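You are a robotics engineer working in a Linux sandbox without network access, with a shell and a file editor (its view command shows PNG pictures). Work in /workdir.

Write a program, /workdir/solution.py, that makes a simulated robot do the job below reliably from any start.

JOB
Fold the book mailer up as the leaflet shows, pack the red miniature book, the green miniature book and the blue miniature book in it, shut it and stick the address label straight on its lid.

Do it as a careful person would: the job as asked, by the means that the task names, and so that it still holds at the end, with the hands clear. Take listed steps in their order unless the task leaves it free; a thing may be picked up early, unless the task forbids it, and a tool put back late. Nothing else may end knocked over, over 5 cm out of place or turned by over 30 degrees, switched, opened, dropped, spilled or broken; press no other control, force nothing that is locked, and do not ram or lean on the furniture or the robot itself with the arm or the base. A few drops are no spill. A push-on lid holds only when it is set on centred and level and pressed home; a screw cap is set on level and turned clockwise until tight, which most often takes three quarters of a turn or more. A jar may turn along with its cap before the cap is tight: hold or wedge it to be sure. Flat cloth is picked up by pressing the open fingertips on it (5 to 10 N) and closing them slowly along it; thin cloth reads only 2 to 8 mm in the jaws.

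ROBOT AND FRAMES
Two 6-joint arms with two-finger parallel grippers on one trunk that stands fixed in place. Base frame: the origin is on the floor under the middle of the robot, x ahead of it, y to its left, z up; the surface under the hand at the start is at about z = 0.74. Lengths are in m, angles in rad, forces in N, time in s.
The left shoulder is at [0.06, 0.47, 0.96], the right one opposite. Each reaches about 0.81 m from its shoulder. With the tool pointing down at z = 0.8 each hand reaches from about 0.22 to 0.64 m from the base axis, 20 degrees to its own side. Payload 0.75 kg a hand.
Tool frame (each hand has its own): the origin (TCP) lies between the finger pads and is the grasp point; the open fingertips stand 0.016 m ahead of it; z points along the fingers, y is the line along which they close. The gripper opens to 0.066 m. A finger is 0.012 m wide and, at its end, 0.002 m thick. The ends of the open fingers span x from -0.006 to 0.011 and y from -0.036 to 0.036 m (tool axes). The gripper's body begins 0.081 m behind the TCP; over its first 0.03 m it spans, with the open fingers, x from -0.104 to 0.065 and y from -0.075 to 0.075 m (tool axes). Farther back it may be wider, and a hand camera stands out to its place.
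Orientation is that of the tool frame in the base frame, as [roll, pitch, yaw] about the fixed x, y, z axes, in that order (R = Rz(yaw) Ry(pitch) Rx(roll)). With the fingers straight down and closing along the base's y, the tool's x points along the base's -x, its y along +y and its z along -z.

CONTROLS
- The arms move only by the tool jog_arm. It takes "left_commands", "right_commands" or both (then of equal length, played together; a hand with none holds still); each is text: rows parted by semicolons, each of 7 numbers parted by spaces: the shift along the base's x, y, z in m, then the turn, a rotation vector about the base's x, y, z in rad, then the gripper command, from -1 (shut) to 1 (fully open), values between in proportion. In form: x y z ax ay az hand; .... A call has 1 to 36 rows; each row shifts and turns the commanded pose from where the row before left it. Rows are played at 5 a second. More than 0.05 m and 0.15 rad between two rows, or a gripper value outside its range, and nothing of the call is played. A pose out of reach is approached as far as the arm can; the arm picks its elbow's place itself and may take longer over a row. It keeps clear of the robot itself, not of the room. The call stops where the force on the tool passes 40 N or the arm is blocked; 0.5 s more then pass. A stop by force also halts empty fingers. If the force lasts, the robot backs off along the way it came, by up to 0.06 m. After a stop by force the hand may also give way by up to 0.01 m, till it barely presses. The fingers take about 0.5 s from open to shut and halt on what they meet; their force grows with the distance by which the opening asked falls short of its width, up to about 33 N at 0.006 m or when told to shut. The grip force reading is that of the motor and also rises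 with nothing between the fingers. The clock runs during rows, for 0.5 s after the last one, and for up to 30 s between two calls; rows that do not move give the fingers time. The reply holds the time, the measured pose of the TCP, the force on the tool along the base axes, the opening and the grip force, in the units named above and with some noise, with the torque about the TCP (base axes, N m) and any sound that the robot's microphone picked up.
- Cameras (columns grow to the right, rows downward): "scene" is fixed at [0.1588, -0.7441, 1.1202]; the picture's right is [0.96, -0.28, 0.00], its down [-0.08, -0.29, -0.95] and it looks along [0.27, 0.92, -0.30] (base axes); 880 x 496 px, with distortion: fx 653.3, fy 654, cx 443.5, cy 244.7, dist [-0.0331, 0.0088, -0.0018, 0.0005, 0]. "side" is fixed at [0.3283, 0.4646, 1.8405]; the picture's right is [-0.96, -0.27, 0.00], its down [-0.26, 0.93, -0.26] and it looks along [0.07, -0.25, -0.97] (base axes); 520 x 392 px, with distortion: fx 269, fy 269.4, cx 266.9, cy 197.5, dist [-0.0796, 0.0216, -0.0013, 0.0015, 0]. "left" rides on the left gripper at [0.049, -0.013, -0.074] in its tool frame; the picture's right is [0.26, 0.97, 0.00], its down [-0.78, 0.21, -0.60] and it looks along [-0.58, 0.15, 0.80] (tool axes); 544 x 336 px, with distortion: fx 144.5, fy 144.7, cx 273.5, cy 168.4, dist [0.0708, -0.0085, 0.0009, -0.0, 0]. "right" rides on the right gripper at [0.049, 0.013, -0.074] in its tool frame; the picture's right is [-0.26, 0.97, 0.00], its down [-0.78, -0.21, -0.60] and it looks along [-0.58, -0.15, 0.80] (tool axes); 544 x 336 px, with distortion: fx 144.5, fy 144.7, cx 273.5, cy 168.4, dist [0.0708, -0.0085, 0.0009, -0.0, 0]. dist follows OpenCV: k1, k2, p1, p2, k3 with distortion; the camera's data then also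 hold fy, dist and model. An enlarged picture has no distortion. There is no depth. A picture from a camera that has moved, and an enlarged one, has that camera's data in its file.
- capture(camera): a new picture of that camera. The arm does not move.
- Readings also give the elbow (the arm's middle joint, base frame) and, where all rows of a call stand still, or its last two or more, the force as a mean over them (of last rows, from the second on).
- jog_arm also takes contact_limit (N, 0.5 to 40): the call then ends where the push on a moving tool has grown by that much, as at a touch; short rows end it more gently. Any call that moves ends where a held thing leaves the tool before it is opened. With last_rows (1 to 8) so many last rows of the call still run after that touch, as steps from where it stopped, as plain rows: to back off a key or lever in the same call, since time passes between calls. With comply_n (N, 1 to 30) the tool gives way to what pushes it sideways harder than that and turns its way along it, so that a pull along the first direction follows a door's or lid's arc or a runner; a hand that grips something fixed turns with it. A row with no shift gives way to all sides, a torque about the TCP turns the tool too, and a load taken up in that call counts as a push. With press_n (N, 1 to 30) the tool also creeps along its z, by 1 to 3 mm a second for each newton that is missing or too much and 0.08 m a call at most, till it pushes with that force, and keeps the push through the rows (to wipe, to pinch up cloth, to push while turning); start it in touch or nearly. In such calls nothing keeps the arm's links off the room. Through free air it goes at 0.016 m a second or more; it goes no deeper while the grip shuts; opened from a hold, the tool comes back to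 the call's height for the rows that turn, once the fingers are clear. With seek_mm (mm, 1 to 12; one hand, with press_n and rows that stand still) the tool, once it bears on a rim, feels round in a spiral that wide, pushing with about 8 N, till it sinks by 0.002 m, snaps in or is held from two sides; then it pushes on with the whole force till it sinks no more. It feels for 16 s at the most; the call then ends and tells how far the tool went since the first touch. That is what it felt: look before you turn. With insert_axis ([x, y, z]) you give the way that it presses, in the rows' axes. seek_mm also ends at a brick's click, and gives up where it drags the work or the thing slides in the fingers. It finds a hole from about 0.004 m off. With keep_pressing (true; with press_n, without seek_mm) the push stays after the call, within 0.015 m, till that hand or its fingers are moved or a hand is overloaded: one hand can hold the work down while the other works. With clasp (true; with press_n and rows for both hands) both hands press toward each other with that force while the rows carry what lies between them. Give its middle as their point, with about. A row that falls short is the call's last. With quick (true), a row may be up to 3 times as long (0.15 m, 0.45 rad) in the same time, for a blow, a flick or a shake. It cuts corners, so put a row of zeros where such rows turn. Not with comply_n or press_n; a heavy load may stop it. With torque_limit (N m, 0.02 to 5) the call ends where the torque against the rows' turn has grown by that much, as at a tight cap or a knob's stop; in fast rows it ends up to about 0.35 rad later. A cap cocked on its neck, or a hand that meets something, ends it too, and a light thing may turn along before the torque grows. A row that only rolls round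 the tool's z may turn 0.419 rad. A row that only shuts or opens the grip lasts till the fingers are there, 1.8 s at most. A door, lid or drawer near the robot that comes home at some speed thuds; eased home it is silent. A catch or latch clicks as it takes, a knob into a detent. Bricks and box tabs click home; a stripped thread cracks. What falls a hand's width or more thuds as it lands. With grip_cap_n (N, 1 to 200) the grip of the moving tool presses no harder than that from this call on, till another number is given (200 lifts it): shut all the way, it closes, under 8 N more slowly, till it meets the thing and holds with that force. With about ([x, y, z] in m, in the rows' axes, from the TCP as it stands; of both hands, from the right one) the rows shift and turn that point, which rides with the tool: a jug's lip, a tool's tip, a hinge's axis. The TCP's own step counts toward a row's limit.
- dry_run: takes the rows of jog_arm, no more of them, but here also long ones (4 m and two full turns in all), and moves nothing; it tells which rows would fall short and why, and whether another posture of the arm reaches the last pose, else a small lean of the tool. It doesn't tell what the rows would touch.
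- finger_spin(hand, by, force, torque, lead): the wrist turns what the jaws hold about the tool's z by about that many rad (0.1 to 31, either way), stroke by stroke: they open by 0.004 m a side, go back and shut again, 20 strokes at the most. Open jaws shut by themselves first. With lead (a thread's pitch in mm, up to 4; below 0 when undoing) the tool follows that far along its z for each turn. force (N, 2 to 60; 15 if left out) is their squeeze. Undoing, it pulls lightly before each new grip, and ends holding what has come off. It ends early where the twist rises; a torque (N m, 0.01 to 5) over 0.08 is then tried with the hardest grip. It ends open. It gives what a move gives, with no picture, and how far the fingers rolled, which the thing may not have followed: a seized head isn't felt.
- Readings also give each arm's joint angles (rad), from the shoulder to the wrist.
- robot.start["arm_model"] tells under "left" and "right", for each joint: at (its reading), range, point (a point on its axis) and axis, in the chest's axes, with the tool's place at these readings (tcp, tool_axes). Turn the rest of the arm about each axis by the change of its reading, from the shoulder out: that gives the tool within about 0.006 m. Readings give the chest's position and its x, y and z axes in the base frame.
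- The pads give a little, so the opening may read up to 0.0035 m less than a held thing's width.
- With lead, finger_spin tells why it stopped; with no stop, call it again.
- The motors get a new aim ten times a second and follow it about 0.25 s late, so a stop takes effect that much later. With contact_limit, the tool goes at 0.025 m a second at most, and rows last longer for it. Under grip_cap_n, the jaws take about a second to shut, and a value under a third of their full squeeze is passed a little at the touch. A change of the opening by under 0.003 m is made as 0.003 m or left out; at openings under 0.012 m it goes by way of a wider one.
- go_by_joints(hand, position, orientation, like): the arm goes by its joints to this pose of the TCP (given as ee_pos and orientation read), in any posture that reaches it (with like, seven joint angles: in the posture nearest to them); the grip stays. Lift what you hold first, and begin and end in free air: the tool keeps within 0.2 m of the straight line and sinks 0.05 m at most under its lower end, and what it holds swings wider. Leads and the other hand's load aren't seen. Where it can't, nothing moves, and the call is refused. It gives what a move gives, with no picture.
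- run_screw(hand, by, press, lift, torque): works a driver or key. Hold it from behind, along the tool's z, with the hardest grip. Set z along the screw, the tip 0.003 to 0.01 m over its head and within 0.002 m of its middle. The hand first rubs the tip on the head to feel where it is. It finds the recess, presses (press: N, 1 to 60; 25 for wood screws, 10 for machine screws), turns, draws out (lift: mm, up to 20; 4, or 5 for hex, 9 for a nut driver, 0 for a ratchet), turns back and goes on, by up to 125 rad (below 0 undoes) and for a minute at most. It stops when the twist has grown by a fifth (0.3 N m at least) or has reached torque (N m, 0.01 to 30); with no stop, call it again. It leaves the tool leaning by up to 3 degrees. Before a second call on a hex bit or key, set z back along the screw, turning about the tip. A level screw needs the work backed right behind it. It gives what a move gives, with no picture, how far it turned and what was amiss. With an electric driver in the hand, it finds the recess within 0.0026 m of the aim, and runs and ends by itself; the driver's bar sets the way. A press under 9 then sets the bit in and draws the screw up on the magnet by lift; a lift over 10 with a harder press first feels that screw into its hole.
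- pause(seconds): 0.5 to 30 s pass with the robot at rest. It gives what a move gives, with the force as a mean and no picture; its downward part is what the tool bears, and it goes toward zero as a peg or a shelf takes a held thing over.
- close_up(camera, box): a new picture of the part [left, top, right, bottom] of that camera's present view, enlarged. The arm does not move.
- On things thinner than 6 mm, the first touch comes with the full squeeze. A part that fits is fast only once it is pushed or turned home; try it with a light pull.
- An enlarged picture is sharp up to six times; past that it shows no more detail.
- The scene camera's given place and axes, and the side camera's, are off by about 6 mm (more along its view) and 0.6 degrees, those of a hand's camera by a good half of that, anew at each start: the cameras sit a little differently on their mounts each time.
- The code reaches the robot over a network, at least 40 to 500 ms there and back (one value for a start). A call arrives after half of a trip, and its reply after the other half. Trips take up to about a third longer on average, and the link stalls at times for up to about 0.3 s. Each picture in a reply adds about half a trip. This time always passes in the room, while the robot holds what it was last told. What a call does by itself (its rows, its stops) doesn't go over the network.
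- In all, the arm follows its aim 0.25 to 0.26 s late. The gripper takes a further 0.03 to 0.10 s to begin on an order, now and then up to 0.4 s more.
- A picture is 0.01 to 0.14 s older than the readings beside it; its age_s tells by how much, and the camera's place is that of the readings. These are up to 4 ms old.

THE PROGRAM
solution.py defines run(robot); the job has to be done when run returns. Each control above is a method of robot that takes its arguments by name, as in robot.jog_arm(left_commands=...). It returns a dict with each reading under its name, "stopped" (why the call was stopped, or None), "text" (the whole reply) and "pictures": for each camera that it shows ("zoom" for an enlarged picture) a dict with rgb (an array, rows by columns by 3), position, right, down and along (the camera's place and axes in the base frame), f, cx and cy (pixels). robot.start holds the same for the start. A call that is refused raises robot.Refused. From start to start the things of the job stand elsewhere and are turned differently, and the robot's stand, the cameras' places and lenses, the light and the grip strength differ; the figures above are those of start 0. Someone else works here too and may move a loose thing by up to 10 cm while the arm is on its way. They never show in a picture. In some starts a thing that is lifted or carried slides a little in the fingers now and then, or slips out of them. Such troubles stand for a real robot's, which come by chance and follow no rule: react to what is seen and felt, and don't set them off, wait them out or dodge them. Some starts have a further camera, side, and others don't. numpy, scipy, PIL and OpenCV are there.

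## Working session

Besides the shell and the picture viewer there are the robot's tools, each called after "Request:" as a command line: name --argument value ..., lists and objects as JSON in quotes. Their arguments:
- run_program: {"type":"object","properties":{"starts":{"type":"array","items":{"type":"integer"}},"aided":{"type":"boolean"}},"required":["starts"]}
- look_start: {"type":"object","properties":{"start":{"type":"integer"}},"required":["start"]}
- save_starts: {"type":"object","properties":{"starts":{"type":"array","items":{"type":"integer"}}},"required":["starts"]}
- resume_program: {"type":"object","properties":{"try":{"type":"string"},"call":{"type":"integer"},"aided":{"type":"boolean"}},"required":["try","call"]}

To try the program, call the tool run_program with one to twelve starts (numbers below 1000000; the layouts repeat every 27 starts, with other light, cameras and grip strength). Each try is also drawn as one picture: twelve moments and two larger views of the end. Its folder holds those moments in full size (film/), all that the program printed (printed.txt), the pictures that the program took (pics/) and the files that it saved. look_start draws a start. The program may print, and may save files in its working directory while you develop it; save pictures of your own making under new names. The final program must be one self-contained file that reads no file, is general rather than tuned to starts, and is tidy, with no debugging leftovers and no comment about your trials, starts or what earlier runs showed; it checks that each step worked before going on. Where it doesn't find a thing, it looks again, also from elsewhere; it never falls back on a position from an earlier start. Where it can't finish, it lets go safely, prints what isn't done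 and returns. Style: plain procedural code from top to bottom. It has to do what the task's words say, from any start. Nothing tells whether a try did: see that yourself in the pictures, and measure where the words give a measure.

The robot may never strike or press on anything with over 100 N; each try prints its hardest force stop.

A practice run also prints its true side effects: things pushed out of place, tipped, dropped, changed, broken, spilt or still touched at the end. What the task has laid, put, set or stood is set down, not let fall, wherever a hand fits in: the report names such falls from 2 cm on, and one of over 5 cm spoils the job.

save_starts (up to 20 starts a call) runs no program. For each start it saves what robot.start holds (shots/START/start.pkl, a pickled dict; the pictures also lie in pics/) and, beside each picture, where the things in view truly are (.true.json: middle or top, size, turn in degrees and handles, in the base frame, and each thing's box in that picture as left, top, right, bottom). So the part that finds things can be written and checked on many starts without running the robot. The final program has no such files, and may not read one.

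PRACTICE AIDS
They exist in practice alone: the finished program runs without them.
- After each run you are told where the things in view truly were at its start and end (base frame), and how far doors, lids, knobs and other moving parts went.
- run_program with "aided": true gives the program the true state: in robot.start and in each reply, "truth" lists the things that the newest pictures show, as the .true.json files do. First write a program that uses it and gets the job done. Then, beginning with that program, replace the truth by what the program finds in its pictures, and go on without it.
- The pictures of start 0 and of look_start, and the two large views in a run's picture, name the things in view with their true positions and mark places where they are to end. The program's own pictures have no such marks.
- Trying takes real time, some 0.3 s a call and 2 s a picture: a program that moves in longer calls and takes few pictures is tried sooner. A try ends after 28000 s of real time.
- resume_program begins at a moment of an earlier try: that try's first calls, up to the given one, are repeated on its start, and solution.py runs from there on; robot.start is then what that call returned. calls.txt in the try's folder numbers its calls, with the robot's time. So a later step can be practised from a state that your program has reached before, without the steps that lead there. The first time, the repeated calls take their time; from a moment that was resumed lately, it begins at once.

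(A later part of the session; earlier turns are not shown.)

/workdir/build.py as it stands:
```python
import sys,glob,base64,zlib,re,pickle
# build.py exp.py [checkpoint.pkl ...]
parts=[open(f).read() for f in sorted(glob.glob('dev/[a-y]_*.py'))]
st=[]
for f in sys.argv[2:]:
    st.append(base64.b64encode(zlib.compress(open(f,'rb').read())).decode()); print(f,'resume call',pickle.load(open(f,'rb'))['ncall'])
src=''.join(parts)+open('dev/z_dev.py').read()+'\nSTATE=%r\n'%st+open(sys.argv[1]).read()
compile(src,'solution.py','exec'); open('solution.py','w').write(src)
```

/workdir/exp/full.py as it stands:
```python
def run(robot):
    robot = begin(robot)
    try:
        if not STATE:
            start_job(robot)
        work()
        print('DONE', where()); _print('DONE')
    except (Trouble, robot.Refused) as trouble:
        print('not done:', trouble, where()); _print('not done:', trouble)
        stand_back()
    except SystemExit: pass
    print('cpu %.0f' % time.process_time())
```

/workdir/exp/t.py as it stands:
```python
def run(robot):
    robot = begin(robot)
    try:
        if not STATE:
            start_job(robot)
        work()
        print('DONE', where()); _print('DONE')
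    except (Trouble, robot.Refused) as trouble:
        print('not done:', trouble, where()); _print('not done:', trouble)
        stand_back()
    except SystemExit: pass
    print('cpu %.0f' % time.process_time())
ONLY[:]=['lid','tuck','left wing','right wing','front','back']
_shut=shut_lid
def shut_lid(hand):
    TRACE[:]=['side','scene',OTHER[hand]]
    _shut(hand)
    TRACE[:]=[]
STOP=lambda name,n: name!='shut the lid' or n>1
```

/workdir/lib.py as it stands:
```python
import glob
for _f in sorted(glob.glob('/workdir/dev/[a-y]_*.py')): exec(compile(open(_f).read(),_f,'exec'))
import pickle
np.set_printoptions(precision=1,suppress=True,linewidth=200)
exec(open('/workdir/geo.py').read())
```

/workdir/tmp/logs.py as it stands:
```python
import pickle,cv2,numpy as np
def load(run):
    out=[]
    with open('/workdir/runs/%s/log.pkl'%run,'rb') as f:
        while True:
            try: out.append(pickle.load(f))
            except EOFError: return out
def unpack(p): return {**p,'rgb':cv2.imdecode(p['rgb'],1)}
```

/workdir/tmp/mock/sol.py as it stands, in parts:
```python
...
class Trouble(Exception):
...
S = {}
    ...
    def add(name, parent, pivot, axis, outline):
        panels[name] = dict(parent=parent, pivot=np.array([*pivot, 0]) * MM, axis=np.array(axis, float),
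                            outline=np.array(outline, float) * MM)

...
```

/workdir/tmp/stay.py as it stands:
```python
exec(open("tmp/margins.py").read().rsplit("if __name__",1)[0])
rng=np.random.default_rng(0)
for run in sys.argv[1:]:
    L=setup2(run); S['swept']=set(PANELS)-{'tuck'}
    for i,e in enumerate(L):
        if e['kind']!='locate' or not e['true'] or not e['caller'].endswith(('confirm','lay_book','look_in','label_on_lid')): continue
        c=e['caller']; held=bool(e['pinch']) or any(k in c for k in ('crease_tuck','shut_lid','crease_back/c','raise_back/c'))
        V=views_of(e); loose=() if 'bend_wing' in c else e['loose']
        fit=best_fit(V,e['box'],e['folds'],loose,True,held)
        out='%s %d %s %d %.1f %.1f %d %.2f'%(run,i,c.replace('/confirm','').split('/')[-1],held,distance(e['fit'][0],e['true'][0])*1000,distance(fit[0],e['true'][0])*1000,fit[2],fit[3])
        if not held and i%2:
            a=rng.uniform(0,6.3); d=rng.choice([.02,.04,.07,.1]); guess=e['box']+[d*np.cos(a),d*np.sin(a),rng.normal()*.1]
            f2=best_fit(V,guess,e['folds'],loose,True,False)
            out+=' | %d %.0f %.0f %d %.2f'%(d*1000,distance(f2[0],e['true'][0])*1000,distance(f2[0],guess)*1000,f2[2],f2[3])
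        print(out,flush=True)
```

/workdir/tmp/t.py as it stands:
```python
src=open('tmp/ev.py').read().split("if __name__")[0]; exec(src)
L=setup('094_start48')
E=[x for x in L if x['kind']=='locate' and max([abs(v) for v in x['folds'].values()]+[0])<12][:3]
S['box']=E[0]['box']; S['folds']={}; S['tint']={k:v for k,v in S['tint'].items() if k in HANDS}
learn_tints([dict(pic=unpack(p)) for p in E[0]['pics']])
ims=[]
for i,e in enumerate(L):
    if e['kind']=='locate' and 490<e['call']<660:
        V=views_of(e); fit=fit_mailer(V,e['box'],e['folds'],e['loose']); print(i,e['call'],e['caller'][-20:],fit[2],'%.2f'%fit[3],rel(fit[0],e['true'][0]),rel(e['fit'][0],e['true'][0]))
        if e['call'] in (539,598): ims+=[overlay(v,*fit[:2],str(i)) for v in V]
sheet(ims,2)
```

```bash
cd /workdir && pkill -f stay.py; cat tmp/stay1.txt | tail -n +31 | awk '{print $2,$3,$5,$6,$10,$11}' | tr '\n' ';'; echo; (python3 mock.py 12 -c 2>&1 | grep -E '^      [0-9]|tight|trying|DONE|not done|Error' | head -12) & (python3 mock.py 21 -c 2>&1 | grep -E '^      [0-9]|tight|trying|DONE|not done|Error' | head -12); wait; ls runs/094_start39/ck_* runs/094_start48/ck_* | tr '\n' ' '; grep '>>' runs/094_start39/out.txt | tail -8
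```

```text
73 steady_front 6.2 6.1 20 7;74 pinch_flap 21.3 6.1  ;76 set_wing 4.7 4.7  ;77 press_wall 6.1 5.5 20 6;78 crease_tuck 4.6 4.2  ;80 set_wing 8.0 8.2  ;81 shut_lid 16.8 7.6  ;83 set_wing 1.7 1.5 40 1;
      281 take_label:2231 6 table right 2 finger-feeder
      282 take_label:2234 9 table right 2 finger-feeder
DONE 390,90,-90 B90 F90 LW90 L90 RW90 T90
DONE
      286 take_label:2231 6 table right -1 finger-feeder
      287 take_label:2234 9 table right 0 finger-feeder
DONE 410,60,-90 B90 F90 LW90 L90 RW90 T90
DONE
runs/094_start39/ck_033.pkl runs/094_start39/ck_082.pkl runs/094_start39/ck_158.pkl runs/094_start39/ck_179.pkl runs/094_start39/ck_196.pkl runs/094_start39/ck_208.pkl runs/094_start39/ck_219.pkl runs/094_start39/ck_246.pkl runs/094_start39/ck_269.pkl runs/094_start39/ck_281.pkl runs/094_start39/ck_292.pkl runs/094_start39/ck_322.pkl runs/094_start39/ck_364.pkl runs/094_start39/ck_400.pkl runs/094_start39/ck_424.pkl runs/094_start39/ck_448.pkl runs/094_start39/ck_471.pkl runs/094_start39/ck_546.pkl runs/094_start39/ck_600.pkl runs/094_start39/ck_649.pkl runs/094_start39/ck_667.pkl runs/094_start39/ck_685.pkl runs/094_start48/ck_033.pkl runs/094_start48/ck_094.pkl runs/094_start48/ck_168.pkl runs/094_start48/ck_192.pkl runs/094_start48/ck_208.pkl runs/094_start48/ck_220.pkl runs/094_start48/ck_231.pkl runs/094_start48/ck_261.pkl runs/094_start48/ck_286.pkl runs/094_start48/ck_298.pkl runs/094_start48/ck_309.pkl runs/094_start48/ck_343.pkl runs/094_start48/ck_362.pkl runs/094_start48/ck_408.pkl runs/094_start48/ck_429.pkl runs/094_start48/ck_477.pkl runs/094_start48/ck_504.pkl runs/094_start48/ck_526.pkl runs/094_start48/ck_548.pkl runs/094_start48/ck_610.pkl runs/094_start48/ck_665.pkl runs/094_start48/ck_683.pkl runs/094_start48/ck_699.pkl runs/094_start48/ck_717.pkl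 >> fold the left wing in [424, 706s] 430,49,-89 B87 F90 LW-38 L5 RW-17
>> fold the right wing in [448, 758s] 428,49,-89 B90 F89 LW103 RW-18
>> shut the lid [471, 806s] 430,49,-89 B91 F89 LW103 RW109
>> shut the lid #2 [546, 939s] 413,55,-91 B91 F91 LW88 RW85 T60
>> open the half-shut lid again [600, 1025s] 421,55,-93 B91 F89 LW90 L52 RW89 T49
>> open the half-shut lid again #2 [649, 1100s] 378,113,-85 B90 F91 LW99 L47 RW96 T49
>> open the half-shut lid again #3 [667, 1130s] 379,114,-85 B90 F92 LW99 L46 RW96 T50
>> open the half-shut lid again #4 [685, 1161s] 379,114,-85 B91 F92 LW100 L46 RW96 T50
```

```bash
cd /workdir && cat exp/full.py > exp/t.py && cat >> exp/t.py <<'E'
STOP=lambda name,n: 'label' in name
E
python3 build.py exp/t.py runs/094_start39/ck_471.pkl runs/094_start48/ck_548.pkl
```

```text
runs/094_start39/ck_471.pkl resume call 471
runs/094_start48/ck_548.pkl resume call 548
```

Request:
resume_program --try "094_start39" --call 471 --aided true

```text
start 39: the program ran to its end; ended at 946 s after 85 calls; force stops 0; side effects: none; picture: runs/096_start39/film.png
truly, at the start (base frame, m): book mailer middle [0.306, -0.029, 0.741], turned -104.0 degrees; miniature book middle [0.358, 0.368, 0.76], turned -66.0 degrees; book mailer inside top [0.31, -0.029, 0.743], turned -104.0 degrees; miniature book middle [0.454, 0.417, 0.76], turned -63.0 degrees; miniature book middle [0.549, 0.467, 0.76], turned -60.0 degrees; address label middle [0.257, -0.362, 0.815], turned -73.0 degrees; book mailer back wall middle [0.387, -0.049, 0.741], turned to -0.0 degrees (shut 90.0, open 0.0); book mailer left back ear middle [0.415, 0.071, 0.741], turned to 0.0 degrees (shut 90.0, open 0.0); book mailer left outer wall middle [0.339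, 0.103, 0.741], turned to -0.0 degrees (shut 90.0, open 0.0); book mailer front wall middle [0.226, -0.009, 0.741], turned to 0.0 degrees (shut 90.0, open 0.0); book board middle [0.454, 0.417, 0.746], turned -63.0 degrees; book mailer lid middle [0.466, -0.068, 0.741], turned to -0.0 degrees (shut 90.0, open 0.0); book mailer left wall top middle [0.347, 0.136, 0.741], turned to -0.0 degrees (shut 90.0, open 0.0); book mailer left front ear middle [0.257, 0.11, 0.741], turned to -0.0 degrees (shut 90.0, open 0.0); book mailer left lid wing middle [0.494, 0.043, 0.741], turned to 0.0 degrees (shut 90.0, open 0.0); book mailer right back ear middle [0.356, -0.167, 0.741], turned to 0.0 degrees (shut 90.0, open 0.0)
truly, at the end (base frame, m): book mailer middle [0.411, 0.058, 0.741], turned -92.0 degrees; miniature book middle [0.414, -0.002, 0.751], turned 89.0 degrees; book mailer inside top [0.415, 0.057, 0.743], turned -92.0 degrees; miniature book middle [0.416, 0.12, 0.751], turned 87.0 degrees; miniature book middle [0.413, 0.059, 0.751], turned 88.0 degrees; address label middle [0.257, -0.362, 0.815], turned -73.0 degrees; book mailer left wall top middle [0.415, 0.158, 0.804], turned to 94.5 degrees (shut 90.0, open 0.0); book mailer right wall top middle [0.407, -0.043, 0.805], turned to 84.9 degrees (shut 90.0, open 0.0); book mailer left outer wall middle [0.415, 0.161, 0.773], turned to 89.6 degrees (shut 90.0, open 0.0); book mailer left lid wing middle [0.416, 0.15, 0.779], turned to 89.2 degrees (shut 90.0, open 0.0); book mailer right outer wall middle [0.407, -0.046, 0.773], turned to 89.6 degrees (shut 90.0, open 0.0); book mailer left front ear middle [0.386, 0.159, 0.772], turned to 89.5 degrees (shut 90.0, open 0.0); book mailer right lid wing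 middle [0.409, -0.035, 0.779], turned to 89.1 degrees (shut 90.0, open 0.0); book mailer left inner wall middle [0.415, 0.154, 0.773], turned to 84.8 degrees (shut 90.0, open 0.0); book mailer right front ear middle [0.378, -0.041, 0.772], turned to 89.8 degrees (shut 90.0, open 0.0); book mailer right inner wall middle [0.407, -0.039, 0.774], turned to 94.5 degrees (shut 90.0, open 0.0)
truly, parts that move: book mailer back wall turns from 90 (shut) to 0 (open) degrees: -0 at the start, -0 to 91.2 on the way, 91.2 at the end; book mailer left back ear turns from 90 (shut) to 0 (open) degrees: 0 at the start, -55.5 to 172 on the way, 89.5 at the end; book mailer left outer wall turns from 90 (shut) to 0 (open) degrees: -0 at the start, -0 to 90.7 on the way, 89.6 at the end; book mailer front wall turns from 90 (shut) to 0 (open) degrees: 0 at the start, 0 to 160.7 on the way, 89.2 at the end; book mailer lid turns from 90 (shut) to 0 (open) degrees: -0 at the start, -11.4 to 91.5 on the way, 91.4 at the end; book mailer left wall top turns from 90 (shut) to 0 (open) degrees: -0 at the start, -0.4 to 98.4 on the way, 94.5 at the end; book mailer left front ear turns from 90 (shut) to 0 (open) degrees: -0 at the start, -76.7 to 172 on the way, 89.5 at the end; book mailer left lid wing turns from 90 (shut) to 0 (open) degrees: 0 at the start, -15.7 to 172 on the way, 89.2 at the end
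```

Request:
resume_program --try "094_start48" --call 548 --aided true

```text
start 48: the program ran to its end; ended at 1005 s after 32 calls; force stops 0; side effects: none; picture: runs/097_start48/film.png
truly, at the start (base frame, m): book mailer middle [0.383, 0.097, 0.741], turned -60.0 degrees; miniature book middle [0.587, 0.496, 0.76], turned 125.0 degrees; book mailer inside top [0.386, 0.099, 0.743], turned -60.0 degrees; miniature book middle [0.501, 0.431, 0.76], turned 128.0 degrees; miniature book middle [0.416, 0.365, 0.76], turned 131.0 degrees; address label middle [0.379, -0.344, 0.815], turned -55.0 degrees; book mailer front wall middle [0.311, 0.056, 0.741], turned to 0.0 degrees (shut 90.0, open 0.0); book mailer right front ear middle [0.374, -0.05, 0.741], turned to -0.0 degrees (shut 90.0, open 0.0); book mailer left front ear middle [0.251, 0.162, 0.741], turned to -0.0 degrees (shut 90.0, open 0.0); book mailer right outer wall middle [0.45, -0.02, 0.741], turned to -0.0 degrees (shut 90.0, open 0.0); book mailer right wall top middle [0.468, -0.05, 0.741], turned to -0.0 degrees (shut 90.0, open 0.0); book mailer left outer wall middle [0.315, 0.214, 0.741], turned to -0.0 degrees (shut 90.0, open 0.0); book board middle [0.501, 0.431, 0.746], turned 128.0 degrees; book mailer back wall middle [0.455, 0.139, 0.741], turned to -0.0 degrees (shut 90.0, open 0.0); book mailer left lid wing middle [0.467, 0.279, 0.741], turned to 0.0 degrees (shut 90.0, open 0.0); book mailer right inner wall middle [0.485, -0.079, 0.741], turned to -0.0 degrees (shut 90.0, open 0.0)
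truly, at the end (base frame, m): book mailer middle [0.386, 0.087, 0.741], turned -90.0 degrees; miniature book middle [0.394, 0.026, 0.751], turned 93.0 degrees; book mailer inside top [0.39, 0.087, 0.743], turned -90.0 degrees; miniature book middle [0.394, 0.154, 0.751], turned -90.0 degrees; miniature book middle [0.388, 0.094, 0.751], turned -90.0 degrees; address label middle [0.379, -0.344, 0.815], turned -55.0 degrees; book mailer right lid wing middle [0.413, -0.005, 0.854], turned to 91.0 degrees (shut 90.0, open 0.0); book mailer right wall top middle [0.385, -0.013, 0.805], turned to 89.1 degrees (shut 90.0, open 0.0); book mailer right outer wall middle [0.385, -0.017, 0.773], turned to 89.6 degrees (shut 90.0, open 0.0); book mailer right inner wall middle [0.385, -0.01, 0.774], turned to 90.2 degrees (shut 90.0, open 0.0); book mailer right back ear middle [0.414, -0.013, 0.771], turned to 89.5 degrees (shut 90.0, open 0.0); book mailer left lid wing middle [0.413, 0.178, 0.854], turned to 92.8 degrees (shut 90.0, open 0.0); book mailer tuck flap middle [0.434, 0.087, 0.932], turned to 0.0 degrees (shut 90.0, open 0.0); book mailer left wall top middle [0.386, 0.187, 0.805], turned to 89.3 degrees (shut 90.0, open 0.0); book mailer lid middle [0.436, 0.087, 0.854], turned to 0.7 degrees (shut 90.0, open 0.0); book mailer front wall middle [0.334, 0.087, 0.773], turned to 89.8 degrees (shut 90.0, open 0.0)
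truly, parts that move: book mailer front wall turns from 90 (shut) to 0 (open) degrees: 0 at the start, 0 to 160.8 on the way, 89.8 at the end; book mailer right front ear turns from 90 (shut) to 0 (open) degrees: -0 at the start, -76.8 to 172 on the way, 89.5 at the end; book mailer left front ear turns from 90 (shut) to 0 (open) degrees: -0 at the start, -76.8 to 172 on the way, 89.4 at the end; book mailer right outer wall turns from 90 (shut) to 0 (open) degrees: -0 at the start, -0.4 to 90.5 on the way, 89.6 at the end; book mailer right wall top turns from 90 (shut) to 0 (open) degrees: -0 at the start, -0 to 98.7 on the way, 89.1 at the end; book mailer left outer wall turns from 90 (shut) to 0 (open) degrees: -0 at the start, -0 to 90.4 on the way, 89.6 at the end; book mailer back wall turns from 90 (shut) to 0 (open) degrees: -0 at the start, -0 to 91.1 on the way, 90.4 at the end; book mailer left lid wing turns from 90 (shut) to 0 (open) degrees: 0 at the start, -15.6 to 172 on the way, 92.8 at the end
not done: the mailer does not look as expected
```

```bash
cd /workdir && cut -c1-190 runs/096_start39/out.txt; echo; cut -c1-190 runs/097_start48/out.txt
```

```text
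>> shut the lid [471, 806s] 430,49,-89 B91 F89 LW103 RW109
   plan lid_stances left 21 [410.  60. -90.]
    ~ 476 ing/carry/steady_front/c m[0,0,0] n214 s0.79  | e[0,-1,0] RW=101(+8)
    ~ 482 close_lid/bring m[7,3,0] n138 s0.61 tilt0 | e[1,2,1] 
   plan lid_stances left 14 None
    ~ 491 close_lid/set_wing/c m[0,-2,-1] n316 s0.68  | e[2,0,0] RW=101(+8)
    ~ 500 close_lid/press_wall/c m[-1,0,0] n339 s0.68  | e[1,0,0] 
   on wall [98.7 -4.7 64.5]
    ~ 511 close_lid/crease_tuck/c m[0,1,0] n124 s0.52  | e[0,1,-1] 
   tuck turned 1.9
    ~ 517 close_lid/crease_tuck m[0,1,0] n286 s0.62 L-0 | e[0,0,0] 
    ~ 523 close_lid/set_wing/c m[0,1,0] n182 s0.62  | e[0,0,0] 
    ~ 532 close_lid/shut_lid/c m[0,0,0] n134 s0.54 L1 | e[0,1,0] 
   corner [-1.9 -0.4  0.3] [ -2.7   3.5 -12.7]
   led in [-0.8 -1.3 -0.9] [ 3.5  8.7 -6.7]
   lid pressed [ 24.3 -14.7  62.6]
    ~ 556 close_lid m[0,-2,0] n358 s0.82 L85 | e[1,-1,0] 
>> stick the label on [556, 946s] 412,55,-92 B91 F88 LW90 L85 RW89 T88
cpu 9

>> shut the lid [471, 899s] 430,49,-89 B91 F89 LW103 RW109
   plan lid_stances left 21 [410.  60. -90.]
    ~ 477 ing/carry/steady_front/c m[-26,-56,31] n23 s0.13  | e[11,-15,32] LW=93(+10)
trying to shut the lid: the mailer does not look as expected
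    ~ 483 look_afresh m[187,-12,42] n68 s0.19 tilt0 L-4 LW104 RW97 | e[223,34,43] LW=93(+11) RW=91(+6)
    ~ 491 look_afresh m[128,19,33] n98 s0.27 tilt1 L1 LW98 RW27 | e[177,8,33] RW=91(-64)
    ~ 499 look_afresh m[125,38,-3] n5 s0.02 tilt11 L12 LW83 RW32 | e[145,26,-3] tilt=0(+11) LW=93(-10) RW=91(-59)
not done: the mailer does not look as expected 376,64,-90 B91 tilt9 F87 LW82 L10 RW98
cpu 72
```

```bash
cd /workdir && python3 build.py exp/t.py runs/094_start48/ck_548.pkl
```

```text
runs/094_start48/ck_548.pkl resume call 548
```

Request:
resume_program --try "094_start48" --call 548 --aided true

```text
start 48: the program ran to its end; ended at 1026 s after 82 calls; force stops 0; side effects: none; picture: runs/098_start48/film.png
truly, at the start (base frame, m): book mailer middle [0.383, 0.097, 0.741], turned -60.0 degrees; miniature book middle [0.587, 0.496, 0.76], turned 125.0 degrees; book mailer inside top [0.386, 0.099, 0.743], turned -60.0 degrees; miniature book middle [0.501, 0.431, 0.76], turned 128.0 degrees; miniature book middle [0.416, 0.365, 0.76], turned 131.0 degrees; address label middle [0.379, -0.344, 0.815], turned -55.0 degrees; book mailer front wall middle [0.311, 0.056, 0.741], turned to 0.0 degrees (shut 90.0, open 0.0); book mailer right front ear middle [0.374, -0.05, 0.741], turned to -0.0 degrees (shut 90.0, open 0.0); book mailer left front ear middle [0.251, 0.162, 0.741], turned to -0.0 degrees (shut 90.0, open 0.0); book mailer right outer wall middle [0.45, -0.02, 0.741], turned to -0.0 degrees (shut 90.0, open 0.0); book mailer right wall top middle [0.468, -0.05, 0.741], turned to -0.0 degrees (shut 90.0, open 0.0); book mailer left outer wall middle [0.315, 0.214, 0.741], turned to -0.0 degrees (shut 90.0, open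 0.0); book board middle [0.501, 0.431, 0.746], turned 128.0 degrees; book mailer back wall middle [0.455, 0.139, 0.741], turned to -0.0 degrees (shut 90.0, open 0.0); book mailer left lid wing middle [0.467, 0.279, 0.741], turned to 0.0 degrees (shut 90.0, open 0.0); book mailer right inner wall middle [0.485, -0.079, 0.741], turned to -0.0 degrees (shut 90.0, open 0.0)
truly, at the end (base frame, m): book mailer middle [0.392, 0.088, 0.741], turned -90.0 degrees; miniature book middle [0.4, 0.028, 0.751], turned 93.0 degrees; book mailer inside top [0.396, 0.088, 0.743], turned -90.0 degrees; miniature book middle [0.401, 0.155, 0.751], turned -90.0 degrees; miniature book middle [0.394, 0.096, 0.751], turned -90.0 degrees; address label middle [0.379, -0.344, 0.815], turned -55.0 degrees; book mailer right wall top middle [0.392, -0.012, 0.804], turned to 94.7 degrees (shut 90.0, open 0.0); book mailer left wall top middle [0.393, 0.189, 0.805], turned to 89.2 degrees (shut 90.0, open 0.0); book mailer right lid wing middle [0.39, -0.004, 0.79], turned to 88.9 degrees (shut 90.0, open 0.0); book mailer left lid wing middle [0.391, 0.181, 0.79], turned to 88.9 degrees (shut 90.0, open 0.0); book mailer right outer wall middle [0.392, -0.015, 0.773], turned to 89.6 degrees (shut 90.0, open 0.0); book mailer left outer wall middle [0.393, 0.192, 0.773], turned to 89.6 degrees (shut 90.0, open 0.0); book mailer right inner wall middle [0.392, -0.008, 0.773], turned to 84.6 degrees (shut 90.0, open 0.0); book mailer left inner wall middle [0.393, 0.185, 0.774], turned to 90.1 degrees (shut 90.0, open 0.0); book mailer lid middle [0.395, 0.088, 0.813], turned to 80.3 degrees (shut 90.0, open 0.0); book mailer tuck flap middle [0.345, 0.089, 0.793], turned to 97.7 degrees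 (shut 90.0, open 0.0)
truly, parts that move: book mailer front wall turns from 90 (shut) to 0 (open) degrees: 0 at the start, 0 to 89.8 on the way, 89.7 at the end; book mailer right front ear turns from 90 (shut) to 0 (open) degrees: -0 at the start, -0 to 90.6 on the way, 90.6 at the end; book mailer left front ear turns from 90 (shut) to 0 (open) degrees: -0 at the start, -0 to 89.4 on the way, 89.4 at the end; book mailer right outer wall turns from 90 (shut) to 0 (open) degrees: -0 at the start, -0 to 90.4 on the way, 89.6 at the end; book mailer right wall top turns from 90 (shut) to 0 (open) degrees: -0 at the start, -0 to 95 on the way, 94.7 at the end; book mailer left outer wall turns from 90 (shut) to 0 (open) degrees: -0 at the start, -0 to 89.6 on the way, 89.6 at the end; book mailer back wall turns from 90 (shut) to 0 (open) degrees: -0 at the start, -0 to 91.2 on the way, 89.9 at the end; book mailer left lid wing turns from 90 (shut) to 0 (open) degrees: 0 at the start, 0 to 92.8 on the way, 88.9 at the end
```

```bash
cd /workdir && cut -c1-190 runs/098_start48/out.txt; cat exp/full.py > exp/t.py; cat >> exp/t.py <<'E'
STOP=lambda name,n: 'label' in name
_begin=begin
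def begin(robot):
    r=_begin(robot); S['swept'].add('tuck'); return r
E
python3 build.py exp/t.py runs/094_start39/ck_600.pkl
```

```text
>> shut the lid [548, 899s] 386,89,-90 B89 F89 LW98 RW84
   plan lid_stances left 24 None
    ~ 554 close_lid/set_wing/c m[2,1,0] n244 s0.69  | e[-2,-1,0] RW=91(-7)
    ~ 563 close_lid/press_wall/c m[-6,0,1] n176 s0.48  | e[-1,0,-1] RW=81(+9)
   on wall [97.5 -5.  66.1]
    ~ 574 close_lid/crease_tuck/c m[0,2,0] n81 s0.44  | e[-1,1,0] RW=81(+9)
   tuck turned 1.9
    ~ 580 close_lid/crease_tuck m[0,1,-1] n128 s0.42 L-1 | e[-1,0,0] RW=81(+8)
    ~ 586 close_lid/set_wing/c m[0,1,0] n126 s0.49  | e[0,1,-1] RW=81(+8)
    ~ 597 close_lid/shut_lid/c m[0,0,0] n73 s0.43 L-2 | e[-1,1,0] RW=81(+8)
   corner [-2.2 -2.7 -2.7] [ 2.9  4.7 -6.3]
   led in [-0.3 -2.5  0.3] [-0.2  2.2 -3.8]
   lid pressed [ 19.9 -13.4  75.4]
    ~ 621 close_lid m[2,1,1] n325 s0.74 L80 | e[0,0,0] 
>> press the lid home [621, 1012s] 392,91,-90 B92 F89 LW90 L80 RW89 T96
   plan home_stances left 51 None
    ~ 624 press_home/c m[1,0,0] n268 s0.79  | e[0,1,0] 
   lid pressed [ 19.4 -13.4  76.2]
    ~ 630 press_home m[3,2,-1] n310 s0.77 L81 | e[0,0,0] 
>> stick the label on [630, 1025s] 394,87,-90 B90 F89 LW90 L81 RW89 T96
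cpu 8
runs/094_start39/ck_600.pkl resume call 600
```

Request:
resume_program --try "094_start39" --call 600 --aided true

```text
start 39: the program ran to its end; ended at 1211 s after 139 calls; force stops 0; side effects: none; picture: runs/099_start39/film.png
truly, at the start (base frame, m): book mailer middle [0.306, -0.029, 0.741], turned -104.0 degrees; miniature book middle [0.358, 0.368, 0.76], turned -66.0 degrees; book mailer inside top [0.31, -0.029, 0.743], turned -104.0 degrees; miniature book middle [0.454, 0.417, 0.76], turned -63.0 degrees; miniature book middle [0.549, 0.467, 0.76], turned -60.0 degrees; address label middle [0.257, -0.362, 0.815], turned -73.0 degrees; book mailer back wall middle [0.387, -0.049, 0.741], turned to -0.0 degrees (shut 90.0, open 0.0); book mailer left back ear middle [0.415, 0.071, 0.741], turned to 0.0 degrees (shut 90.0, open 0.0); book mailer left outer wall middle [0.339, 0.103, 0.741], turned to -0.0 degrees (shut 90.0, open 0.0); book mailer front wall middle [0.226, -0.009, 0.741], turned to 0.0 degrees (shut 90.0, open 0.0); book board middle [0.454, 0.417, 0.746], turned -63.0 degrees; book mailer lid middle [0.466, -0.068, 0.741], turned to -0.0 degrees (shut 90.0, open 0.0); book mailer left wall top middle [0.347, 0.136, 0.741], turned to -0.0 degrees (shut 90.0, open 0.0); book mailer left front ear middle [0.257, 0.11, 0.741], turned to -0.0 degrees (shut 90.0, open 0.0); book mailer left lid wing middle [0.494, 0.043, 0.741], turned to 0.0 degrees (shut 90.0, open 0.0); book mailer right back ear middle [0.356, -0.167, 0.741], turned to 0.0 degrees (shut 90.0, open 0.0)
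truly, at the end (base frame, m): book mailer middle [0.455, 0.053, 0.741], turned -110.0 degrees; miniature book middle [0.437, -0.005, 0.751], turned 71.0 degrees; book mailer inside top [0.459, 0.051, 0.743], turned -110.0 degrees; miniature book middle [0.471, 0.114, 0.751], turned 71.0 degrees; miniature book middle [0.454, 0.055, 0.751], turned 72.0 degrees; address label middle [0.257, -0.362, 0.815], turned -73.0 degrees; book mailer left lid wing middle [0.483, 0.141, 0.814], turned to 89.5 degrees (shut 90.0, open 0.0); book mailer right lid wing middle [0.42, -0.033, 0.814], turned to 89.1 degrees (shut 90.0, open 0.0); book mailer left wall top middle [0.49, 0.147, 0.804], turned to 92.4 degrees (shut 90.0, open 0.0); book mailer right wall top middle [0.421, -0.041, 0.804], turned to 91.0 degrees (shut 90.0, open 0.0); book mailer left front ear middle [0.463, 0.157, 0.771], turned to 89.5 degrees (shut 90.0, open 0.0); book mailer left outer wall middle [0.491, 0.15, 0.773], turned to 89.6 degrees (shut 90.0, open 0.0); book mailer right outer wall middle [0.42, -0.045, 0.773], turned to 89.6 degrees (shut 90.0, open 0.0); book mailer left inner wall middle [0.488, 0.143, 0.774], turned to 87.0 degrees (shut 90.0, open 0.0); book mailer right inner wall middle [0.422, -0.038, 0.774], turned to 88.4 degrees (shut 90.0, open 0.0); book mailer tuck flap middle [0.4, 0.073, 0.855], turned to 48.8 degrees (shut 90.0, open 0.0)
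truly, parts that move: book mailer back wall turns from 90 (shut) to 0 (open) degrees: -0 at the start, -0 to 91.2 on the way, 91.1 at the end; book mailer left back ear turns from 90 (shut) to 0 (open) degrees: 0 at the start, 0 to 89.5 on the way, 89.5 at the end; book mailer left outer wall turns from 90 (shut) to 0 (open) degrees: -0 at the start, -0 to 89.6 on the way, 89.6 at the end; book mailer front wall turns from 90 (shut) to 0 (open) degrees: 0 at the start, 0 to 91.2 on the way, 90.8 at the end; book mailer lid turns from 90 (shut) to 0 (open) degrees: -0 at the start, -0 to 87 on the way, 53.6 at the end; book mailer left wall top turns from 90 (shut) to 0 (open) degrees: -0 at the start, -0 to 94.6 on the way, 92.4 at the end; book mailer left front ear turns from 90 (shut) to 0 (open) degrees: -0 at the start, -0 to 89.5 on the way, 89.5 at the end; book mailer left lid wing turns from 90 (shut) to 0 (open) degrees: 0 at the start, 0 to 89.5 on the way, 89.5 at the end
not done: could not shut the lid
```

```bash
cd /workdir && cut -c1-190 runs/099_start39/out.txt
```

```text
>> shut the lid [600, 1026s] 421,55,-93 B91 F89 LW90 L52 RW89 T49
   plan lid_stances left 43 None
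    ~ 606 close_lid/press_wall/c m[0,0,0] n187 s0.83  | e[0,-1,0] 
   on wall [98.6 -4.6 64.3]
    ~ 617 close_lid/shut_lid/c m[0,1,0] n70 s0.90 L53 | e[0,0,0] 
   corner [-4.2 -3.1  1.5] [ 9.5  8.8 -1.1]
   led in [ 2.2  0.4 -0.5] [ 6.6  4.7 -0.6]
   lid pressed [ 23.4 -12.8  68.7]
    ~ 636 close_lid m[-1,7,-4] n279 s0.86 L53 | e[-1,-1,0] 
>> shut the lid #2 [636, 1071s] 430,55,-97 B91 F89 LW90 L53 RW89 T51
   plan lid_stances left 36 None
    ~ 640 close_lid/press_wall/c m[1,0,0] n208 s0.85  | e[0,-1,0] 
   on wall [99.8 -4.8 64.1]
    ~ 649 close_lid/shut_lid/c m[-1,1,0] n72 s0.75 L54 | e[-1,0,0] T=49(+6)
   corner [-3.7 -2.6  0. ] [ 6.9  7.4 -2.7]
   led in [-3.3  7.7 18.9] [ -0.1   9.6 -17.5]
   lid pressed [ 22.2 -13.8  68.9]
    ~ 668 close_lid m[-1,5,-3] n273 s0.82 L53 | e[-1,-1,0] 
>> shut the lid #3 [668, 1115s] 436,56,-100 B91 F89 LW90 L53 RW89 T51
   plan lid_stances left 31 None
    ~ 672 close_lid/press_wall/c m[1,1,0] n220 s0.87  | e[0,-1,0] 
   on wall [98.6 -5.1 64.4]
    ~ 683 close_lid/shut_lid/c m[0,1,0] n71 s0.86 L53 | e[0,0,0] T=49(+6)
   corner [-3.9 -3.   1.1] [ 7.2  8.  -2. ]
   led in [4.2 3.1 0.4] [-2.2 -0.5 -1.1]
   lid pressed [ 23.6 -16.1  68.8]
    ~ 702 close_lid m[-1,13,-7] n307 s0.86 L53 | e[-1,-2,0] 
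>> shut the lid #4 [702, 1161s] 450,53,-107 B91 F89 LW90 L53 RW89 T51
   plan lid_stances left 19 None
    ~ 709 close_lid/press_wall/c m[1,0,0] n229 s0.88  | e[0,-1,0] 
   on wall [98.7 -4.5 64.1]
    ~ 720 close_lid/shut_lid/c m[0,1,0] n60 s0.85 L54 | e[0,0,0] 
   corner [-2.7 -2.2  0. ] [ 7.3  4.5 -0.9]
   led in [-2.3  9.5 20.3] [ -2.    8.5 -18. ]
   lid pressed [ 23.2 -16.3  68.6]
    ~ 739 close_lid m[-1,6,-3] n304 s0.86 L53 | e[-1,-1,0] 
not done: could not shut the lid 456,51,-110 B91 F89 LW90 L53 RW90 T51
cpu 12
```

```bash
cd /workdir && for s in 28 32 33 39 48 52; do echo $s; grep -E '^   book ' runs/094_start$s/out.txt | cut -c9-120; done; cat dev/h_things.py
```

```text
28
red [28.3  2.9  0.4] [[28, 1, 10, 0]]
red [51.6  6.   2.7] [[52, 3, 10, 3]]
red [62.3  8.4  3.8] [[63, 5, 10, 3]]
green [-30.1   0.6   0.3] [[63, 5, 10, 3], [-31, -2, 10, 0]]
green [-56.9  14.4  -4.7] [[63, 5, 10, 3], [-59, 2, 10, -5]]
blue [ 1.7  5.1 -0.1] [[63, 5, 10, 3], [-61, 2, 10, -5], [0, -2, 10, 1]]
32
red [27.7  0.8  0.9] [[27, 1, 10, 1]]
red [53.9  4.2  2.7] [[53, 4, 10, 3]]
red [60.8  7.8  3.4] [[60, 5, 10, 2]]
green [-26.    0.2   0.8] [[60, 5, 10, 3], [-27, 2, 10, 0]]
green [-54.3   4.3  -4.8] [[61, 5, 10, 3], [-56, 5, 10, -5]]
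green [-59.8   4.6  -5.2] [[60, 5, 10, 2], [-62, 5, 10, -7]]
blue [5.5 5.9 0. ] [[63, 5, 10, 2], [-61, 5, 10, -7], [2, 2, 10, -1]]
33
red [30.8  3.7 -0.4] [[32, 4, 10, -1]]
red [55.   5.7  2. ] [[57, 5, 10, 1]]
red [59.5  7.8  2.4] [[62, 7, 10, 1]]
green [-28.4   2.4   0.2] [[62, 7, 10, 1], [-28, 3, 10, -1]]
green [-56.9   6.5  -7.5] [[62, 7, 10, 2], [-57, 7, 10, -7]]
blue [ 1.9  1.6 -0.3] [[62, 7, 10, 1], [-57, 7, 10, -9], [2, 1, 10, -1]]
39
red [25.7  2.7  0.8] [[26, 2, 10, 0]]
red [53.6  5.2  0.9] [[55, 4, 10, 1]]
red [57.9  6.   0.8] [[59, 6, 10, 1]]
green [-30.    0.9  -0.1] [[59, 5, 10, 1], [-30, 1, 10, 0]]
green [-57.4   1.9  -0.2] [[59, 5, 10, 1], [-58, 2, 10, 0]]
blue [-1.5  3.7 -0.1] [[59, 5, 10, 1], [-63, 2, 10, -1], [-2, 2, 10, 0]]
48
red [24.8  2.7  0.6] [[24, 3, 10, 1]]
red [54.1  6.9  3.3] [[53, 8, 10, 4]]
red [59.5  9.2  4.1] [[61, 9, 10, 3]]
green [-26.6   1.1  -0.2] [[61, 9, 10, 3], [-30, 3, 10, -1]]
green [-54.6   4.2  -3.6] [[60, 9, 10, 3], [-59, 6, 10, -4]]
green [-59.1   5.5  -4.1] [[60, 9, 10, 3], [-64, 7, 10, -5]]
blue [-7.7  6.1  0.1] [[61, 9, 10, 3], [-67, 8, 10, -1], [-7, 1, 10, 0]]
52
red [26.6  0.3  0.5] [[27, 1, 10, -1]]
red [53.6  2.8  1.7] [[54, 3, 10, 1]]
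red [60.2  4.4  2. ] [[61, 4, 10, 1]]
green [-27.5   2.2  -0.7] [[61, 4, 10, 1], [-28, 3, 10, -2]]
green [-56.5   7.   -6.7] [[61, 6, 10, 2], [-57, 7, 10, -7]]
blue [-0.3  1.5 -1. ] [[62, 5, 10, 1], [-60, 7, 10, -8], [-1, 2, 10, -2]]


# ---------------------------------------------------------------- finding the books and the label

BOOK = np.array([54.0, 78.0, 16.0])
LABEL = np.array([60.0, 80.0])
BOARD_HEIGHT, FEEDER_HEIGHT = 12 * MM, 75 * MM
COLOURS = ('red', 'green', 'blue')
ANY_TURN = np.radians(np.arange(-180, 0, 5))
CORNERS = np.array([(1, 1), (-1, 1), (-1, -1), (1, -1)]) / 2


def of_colour(pic, colour):
    """For each pixel: 1 where it has a book's colour or the label's white, -1 where not, 0 where that cannot be told."""
    bright, warm, yellow = colours(pic)
    if colour == 'white':
        grey = cv2.GaussianBlur(pic['rgb'].min(2).astype('f4'), (0, 0), 0.7)
        table = np.percentile(grey[(np.abs(warm) < 0.025) & (np.abs(yellow) < 0.03) & (bright > 40)], 70)
        match = np.minimum((grey / table - 1.4) / 0.3, (0.03 - yellow) / 0.04)
    else:
        match = {'red': warm - 0.45, 'green': np.minimum(-0.17 - warm, yellow + 0.15), 'blue': -0.25 - yellow}[colour] / 0.12
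    match = cv2.morphologyEx(np.clip(match, -1, 1).astype('f4'), cv2.MORPH_CLOSE, np.ones((5, 5)))
    if colour == 'white':
        return match * (arm_depth(pic) > 1)
    patches = cv2.morphologyEx(((match > 0.1) & (bright > 16)).astype('u1'), cv2.MORPH_CLOSE, np.ones((13, 13)))
    for outline in cv2.findContours(patches, cv2.RETR_EXTERNAL, cv2.CHAIN_APPROX_SIMPLE)[0]:
        cv2.fillConvexPoly(patches, cv2.convexHull(outline), 1)
    match = np.where(cv2.erode(patches, np.ones((3, 3))), np.maximum(match, 0.7), match)
    return np.where((arm_depth(pic) > 1) & (bright > 24), match, np.maximum(match, 0))


def refine_rectangle(views, size, place, surface):
    """Fit a rectangle on a surface closely to views (picture, likeness): its place, and the share of its edge that was seen."""
    corners = CORNERS * size * MM
    edge = np.concatenate([a + np.linspace(0.08, 0.92, 16)[:, None] * (b - a) for a, b in zip(corners, np.roll(corners, -1, 0))])
    out = np.repeat([(0, 1), (-1, 0), (0, -1), (1, 0)], 16, 0)
    distance = np.linalg.norm(surface(place[:2]) - camera_pose(views[0][0])[0])
    steps = np.array([MM, MM, 0.025])

    def contrast(x, width, images):
        halo, (x, y, yaw) = 4 * MM * np.tanh(x[3] / 4), place + x[:3] * steps
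        points = surface(np.stack([edge + (halo - width) * out, edge + (halo + width) * out]) @ about_z(yaw)[:2, :2].T + [x, y])
        return sum(np.subtract(*sample_at(pic, image, points)) for pic, image in images) / 2

    x = np.zeros(4)
    for width in (4 * MM, 2 * MM):
        blurred = [(pic, cv2.GaussianBlur(image, (0, 0), 0.7 * width * pic['f'] / distance)) for pic, image in views]
        x = minimize(lambda x: -contrast(x, width, blurred).mean(), x, method='Nelder-Mead',
                     options=dict(initial_simplex=x + np.eye(5, 4) * width / MM, xatol=0.05, fatol=1e-4)).x
    return place + x[:3] * steps, np.mean(contrast(x, 5 * MM, views) > 0.4)


def find_rectangle(pics, colour, size, surface, middle, reach, yaws=ANY_TURN):
    """Place (x, y, turn) of a rectangle of a colour on a surface within reach of a point, or None."""
    views = [(pic, of_colour(pic, colour)) for pic in pics]
    place, score = find_shape(views, [CORNERS * size * MM], surface, np.subtract(middle, reach), np.add(middle, reach), 3 * MM, yaws)
    place, share = refine_rectangle(views, size, place, surface)
    return place if score > 0.6 and share > 0.4 else None
```

```bash
cd /workdir && sed -n '/pack the red/,/fold the left wing/p' runs/094_start48/out.txt | cut -c1-150 | grep -v TEXT; cat tmp/ev.py | tail -32
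```

```text
>> pack the red book [343, 576s] 387,89,-91 B89 F89 LW-7 RW-15
   plan pack_stances left 47 None
   grip 0.0
trying to pack the red book: the book is not in the hand
    ~ 362 look_afresh m[-2,0,0] n146 s0.52 tilt-0 L4 T-1 LW-5 RW-14 | e[-3,-1,0] 
>> pack the red book #2 [362, 601s] 387,91,-91 B88 F89 LW-5 RW-14
   plan pack_stances left 47 None
   grip 52.9
   grip 52.9
    ~ 380 pack_book/lay_book m[1,1,0] n74 s0.74  | e[-2,0,0] 
    ~ 390 pack_book/look_in m[1,1,0] n117 s0.74  | e[-1,1,0] 
   book red [24.8  2.7  0.6] [[24, 3, 10, 1]]
    ~ 399 pack_book/look_in m[3,0,0] n126 s0.67  | e[-2,0,0] 
   book red [54.1  6.9  3.3] [[53, 8, 10, 4]]
    ~ 407 pack_book/look_in m[1,0,0] n126 s0.72  | e[-2,0,0] 
   book red [59.5  9.2  4.1] [[61, 9, 10, 3]]
>> pack the green book [408, 667s] 389,86,-91 B89 F91 LW-5 RW-13
   plan pack_stances left 49 None
   grip 0.0
trying to pack the green book: the book is not in the hand
    ~ 429 look_afresh m[-1,-2,0] n177 s0.59 tilt0 L4 T-1 LW-4 RW-14 | e[-2,-2,0] LW=-11(+6)
>> pack the green book #2 [429, 702s] 387,86,-91 B87 F89 LW-4 L4 RW-14
   plan pack_stances left 48 None
   grip 53.1
   grip 53.1
    ~ 448 pack_book/lay_book m[-1,1,-1] n86 s0.66  | e[-3,0,-1] LW=-11(+6)
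    ~ 458 pack_book/look_in m[0,2,0] n125 s0.70  | e[-3,1,-1] LW=-11(+6)
   book green [-26.6   1.1  -0.2] [[61, 9, 10, 3], [-30, 3, 10, -1]]
    ~ 467 pack_book/look_in m[-1,0,0] n121 s0.73  | e[-4,1,0] LW=-11(+6)
   book green [-54.6   4.2  -3.6] [[60, 9, 10, 3], [-59, 6, 10, -4]]
    ~ 476 pack_book/look_in m[0,-1,0] n123 s0.61  | e[-4,0,0] LW=-11(+6)
   book green [-59.1   5.5  -4.1] [[60, 9, 10, 3], [-64, 7, 10, -5]]
>> pack the blue book [477, 767s] 390,88,-90 B88 F90 LW-4 RW-13
   plan pack_stances left 49 None
   grip 53.1
   grip 52.9
    ~ 493 pack_book/lay_book m[0,0,0] n75 s0.61  | e[-5,1,0] LW=-11(+6)
    ~ 503 pack_book/look_in m[-1,0,0] n122 s0.65  | e[-5,1,0] 
   book blue [-7.7  6.1  0.1] [[61, 9, 10, 3], [-67, 8, 10, -1], [-7, 1, 10, 0]]
>> fold the left wing in [504, 812s] 390,90,-90 B89 F90 LW-4 RW-13
exec(open('/workdir/lib.py').read()); _real=estimate if 'estimate' in globals() else None
exec(open('dev/z_dev.py').read()); print=_print
import time,sys; sys.path.insert(0,'tmp')
from logs import *
def overlay(view,place,folds,text):
    im=np.clip(view['pic']['rgb'][...,::-1].astype(float)**.7*5.5,0,255).astype('u1')
    pts,pan,x,ac,ol=seen_edges(view,placed_frames(place,folds))
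    for a,o in zip(x,ol): cv2.circle(im,tuple((a*4).round().astype(int)),4,(255,0,255) if o else (255,255,0),-1,cv2.LINE_AA,2)
    cv2.putText(im,text,(4,16),0,.5,(0,255,255),1); return cv2.resize(im,(544,336))
def setup(run):
    import glob
    S.update(pickle.load(open(sorted(glob.glob('runs/%s/ck_*.pkl'%run))[0],'rb'))); return load(run)
def views_of(e):
    S.update(box=e['box'],folds=e['folds'],load=e['load'],things=e['things'])
    return [make_view(unpack(p)) for p in e['pics']]
def sh(f): return ' '.join('%s%+.0f' % ('tilt' if k == 'base' else ''.join(w[0] for w in k.split()).upper(), v) for k, v in sorted(f.items()))
def rel(place,true): return np.r_[about_z(true[2])[:2,:2].T@(place-true)[:2]*1000,np.degrees(place[2]-true[2])]
def sheet(ims,cols=3):
    while len(ims)%cols: ims.append(ims[0]*0)
    cv2.imwrite('tmp/a.png',np.vstack([np.hstack(ims[i:i+cols]) for i in range(0,len(ims),cols)]))
if __name__=='__main__':
  run=sys.argv[1]; L=setup(run); pick=[int(a) for a in sys.argv[2:]]; ims=[]
  for i,e in enumerate(L):
    if e['kind']!='locate' or pick and i not in pick: continue
    t0=time.time(); V=views_of(e); box,tf=e['true']
    place,f,n,share=fit_mailer(V,e['box'],e['folds'],e['loose'])
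    d={k:f[k]-tf.get(k,0) for k in f if (k in e['seen'] or k=='base') and abs(f[k]-tf.get(k,0))>3.5}
    print(i,e['caller'].replace('/confirm','/c')[-26:].ljust(26),'g',rel(e['box'],box).round().astype(int),'e',rel(place,box),n,'%.2f'%share,sh(d),'%.0fs'%(time.time()-t0))
    if pick: ims+=[overlay(v,place,f,str(i)) for v in V]
  if pick: sheet(ims,2 if len(pick)<3 else 4)
```

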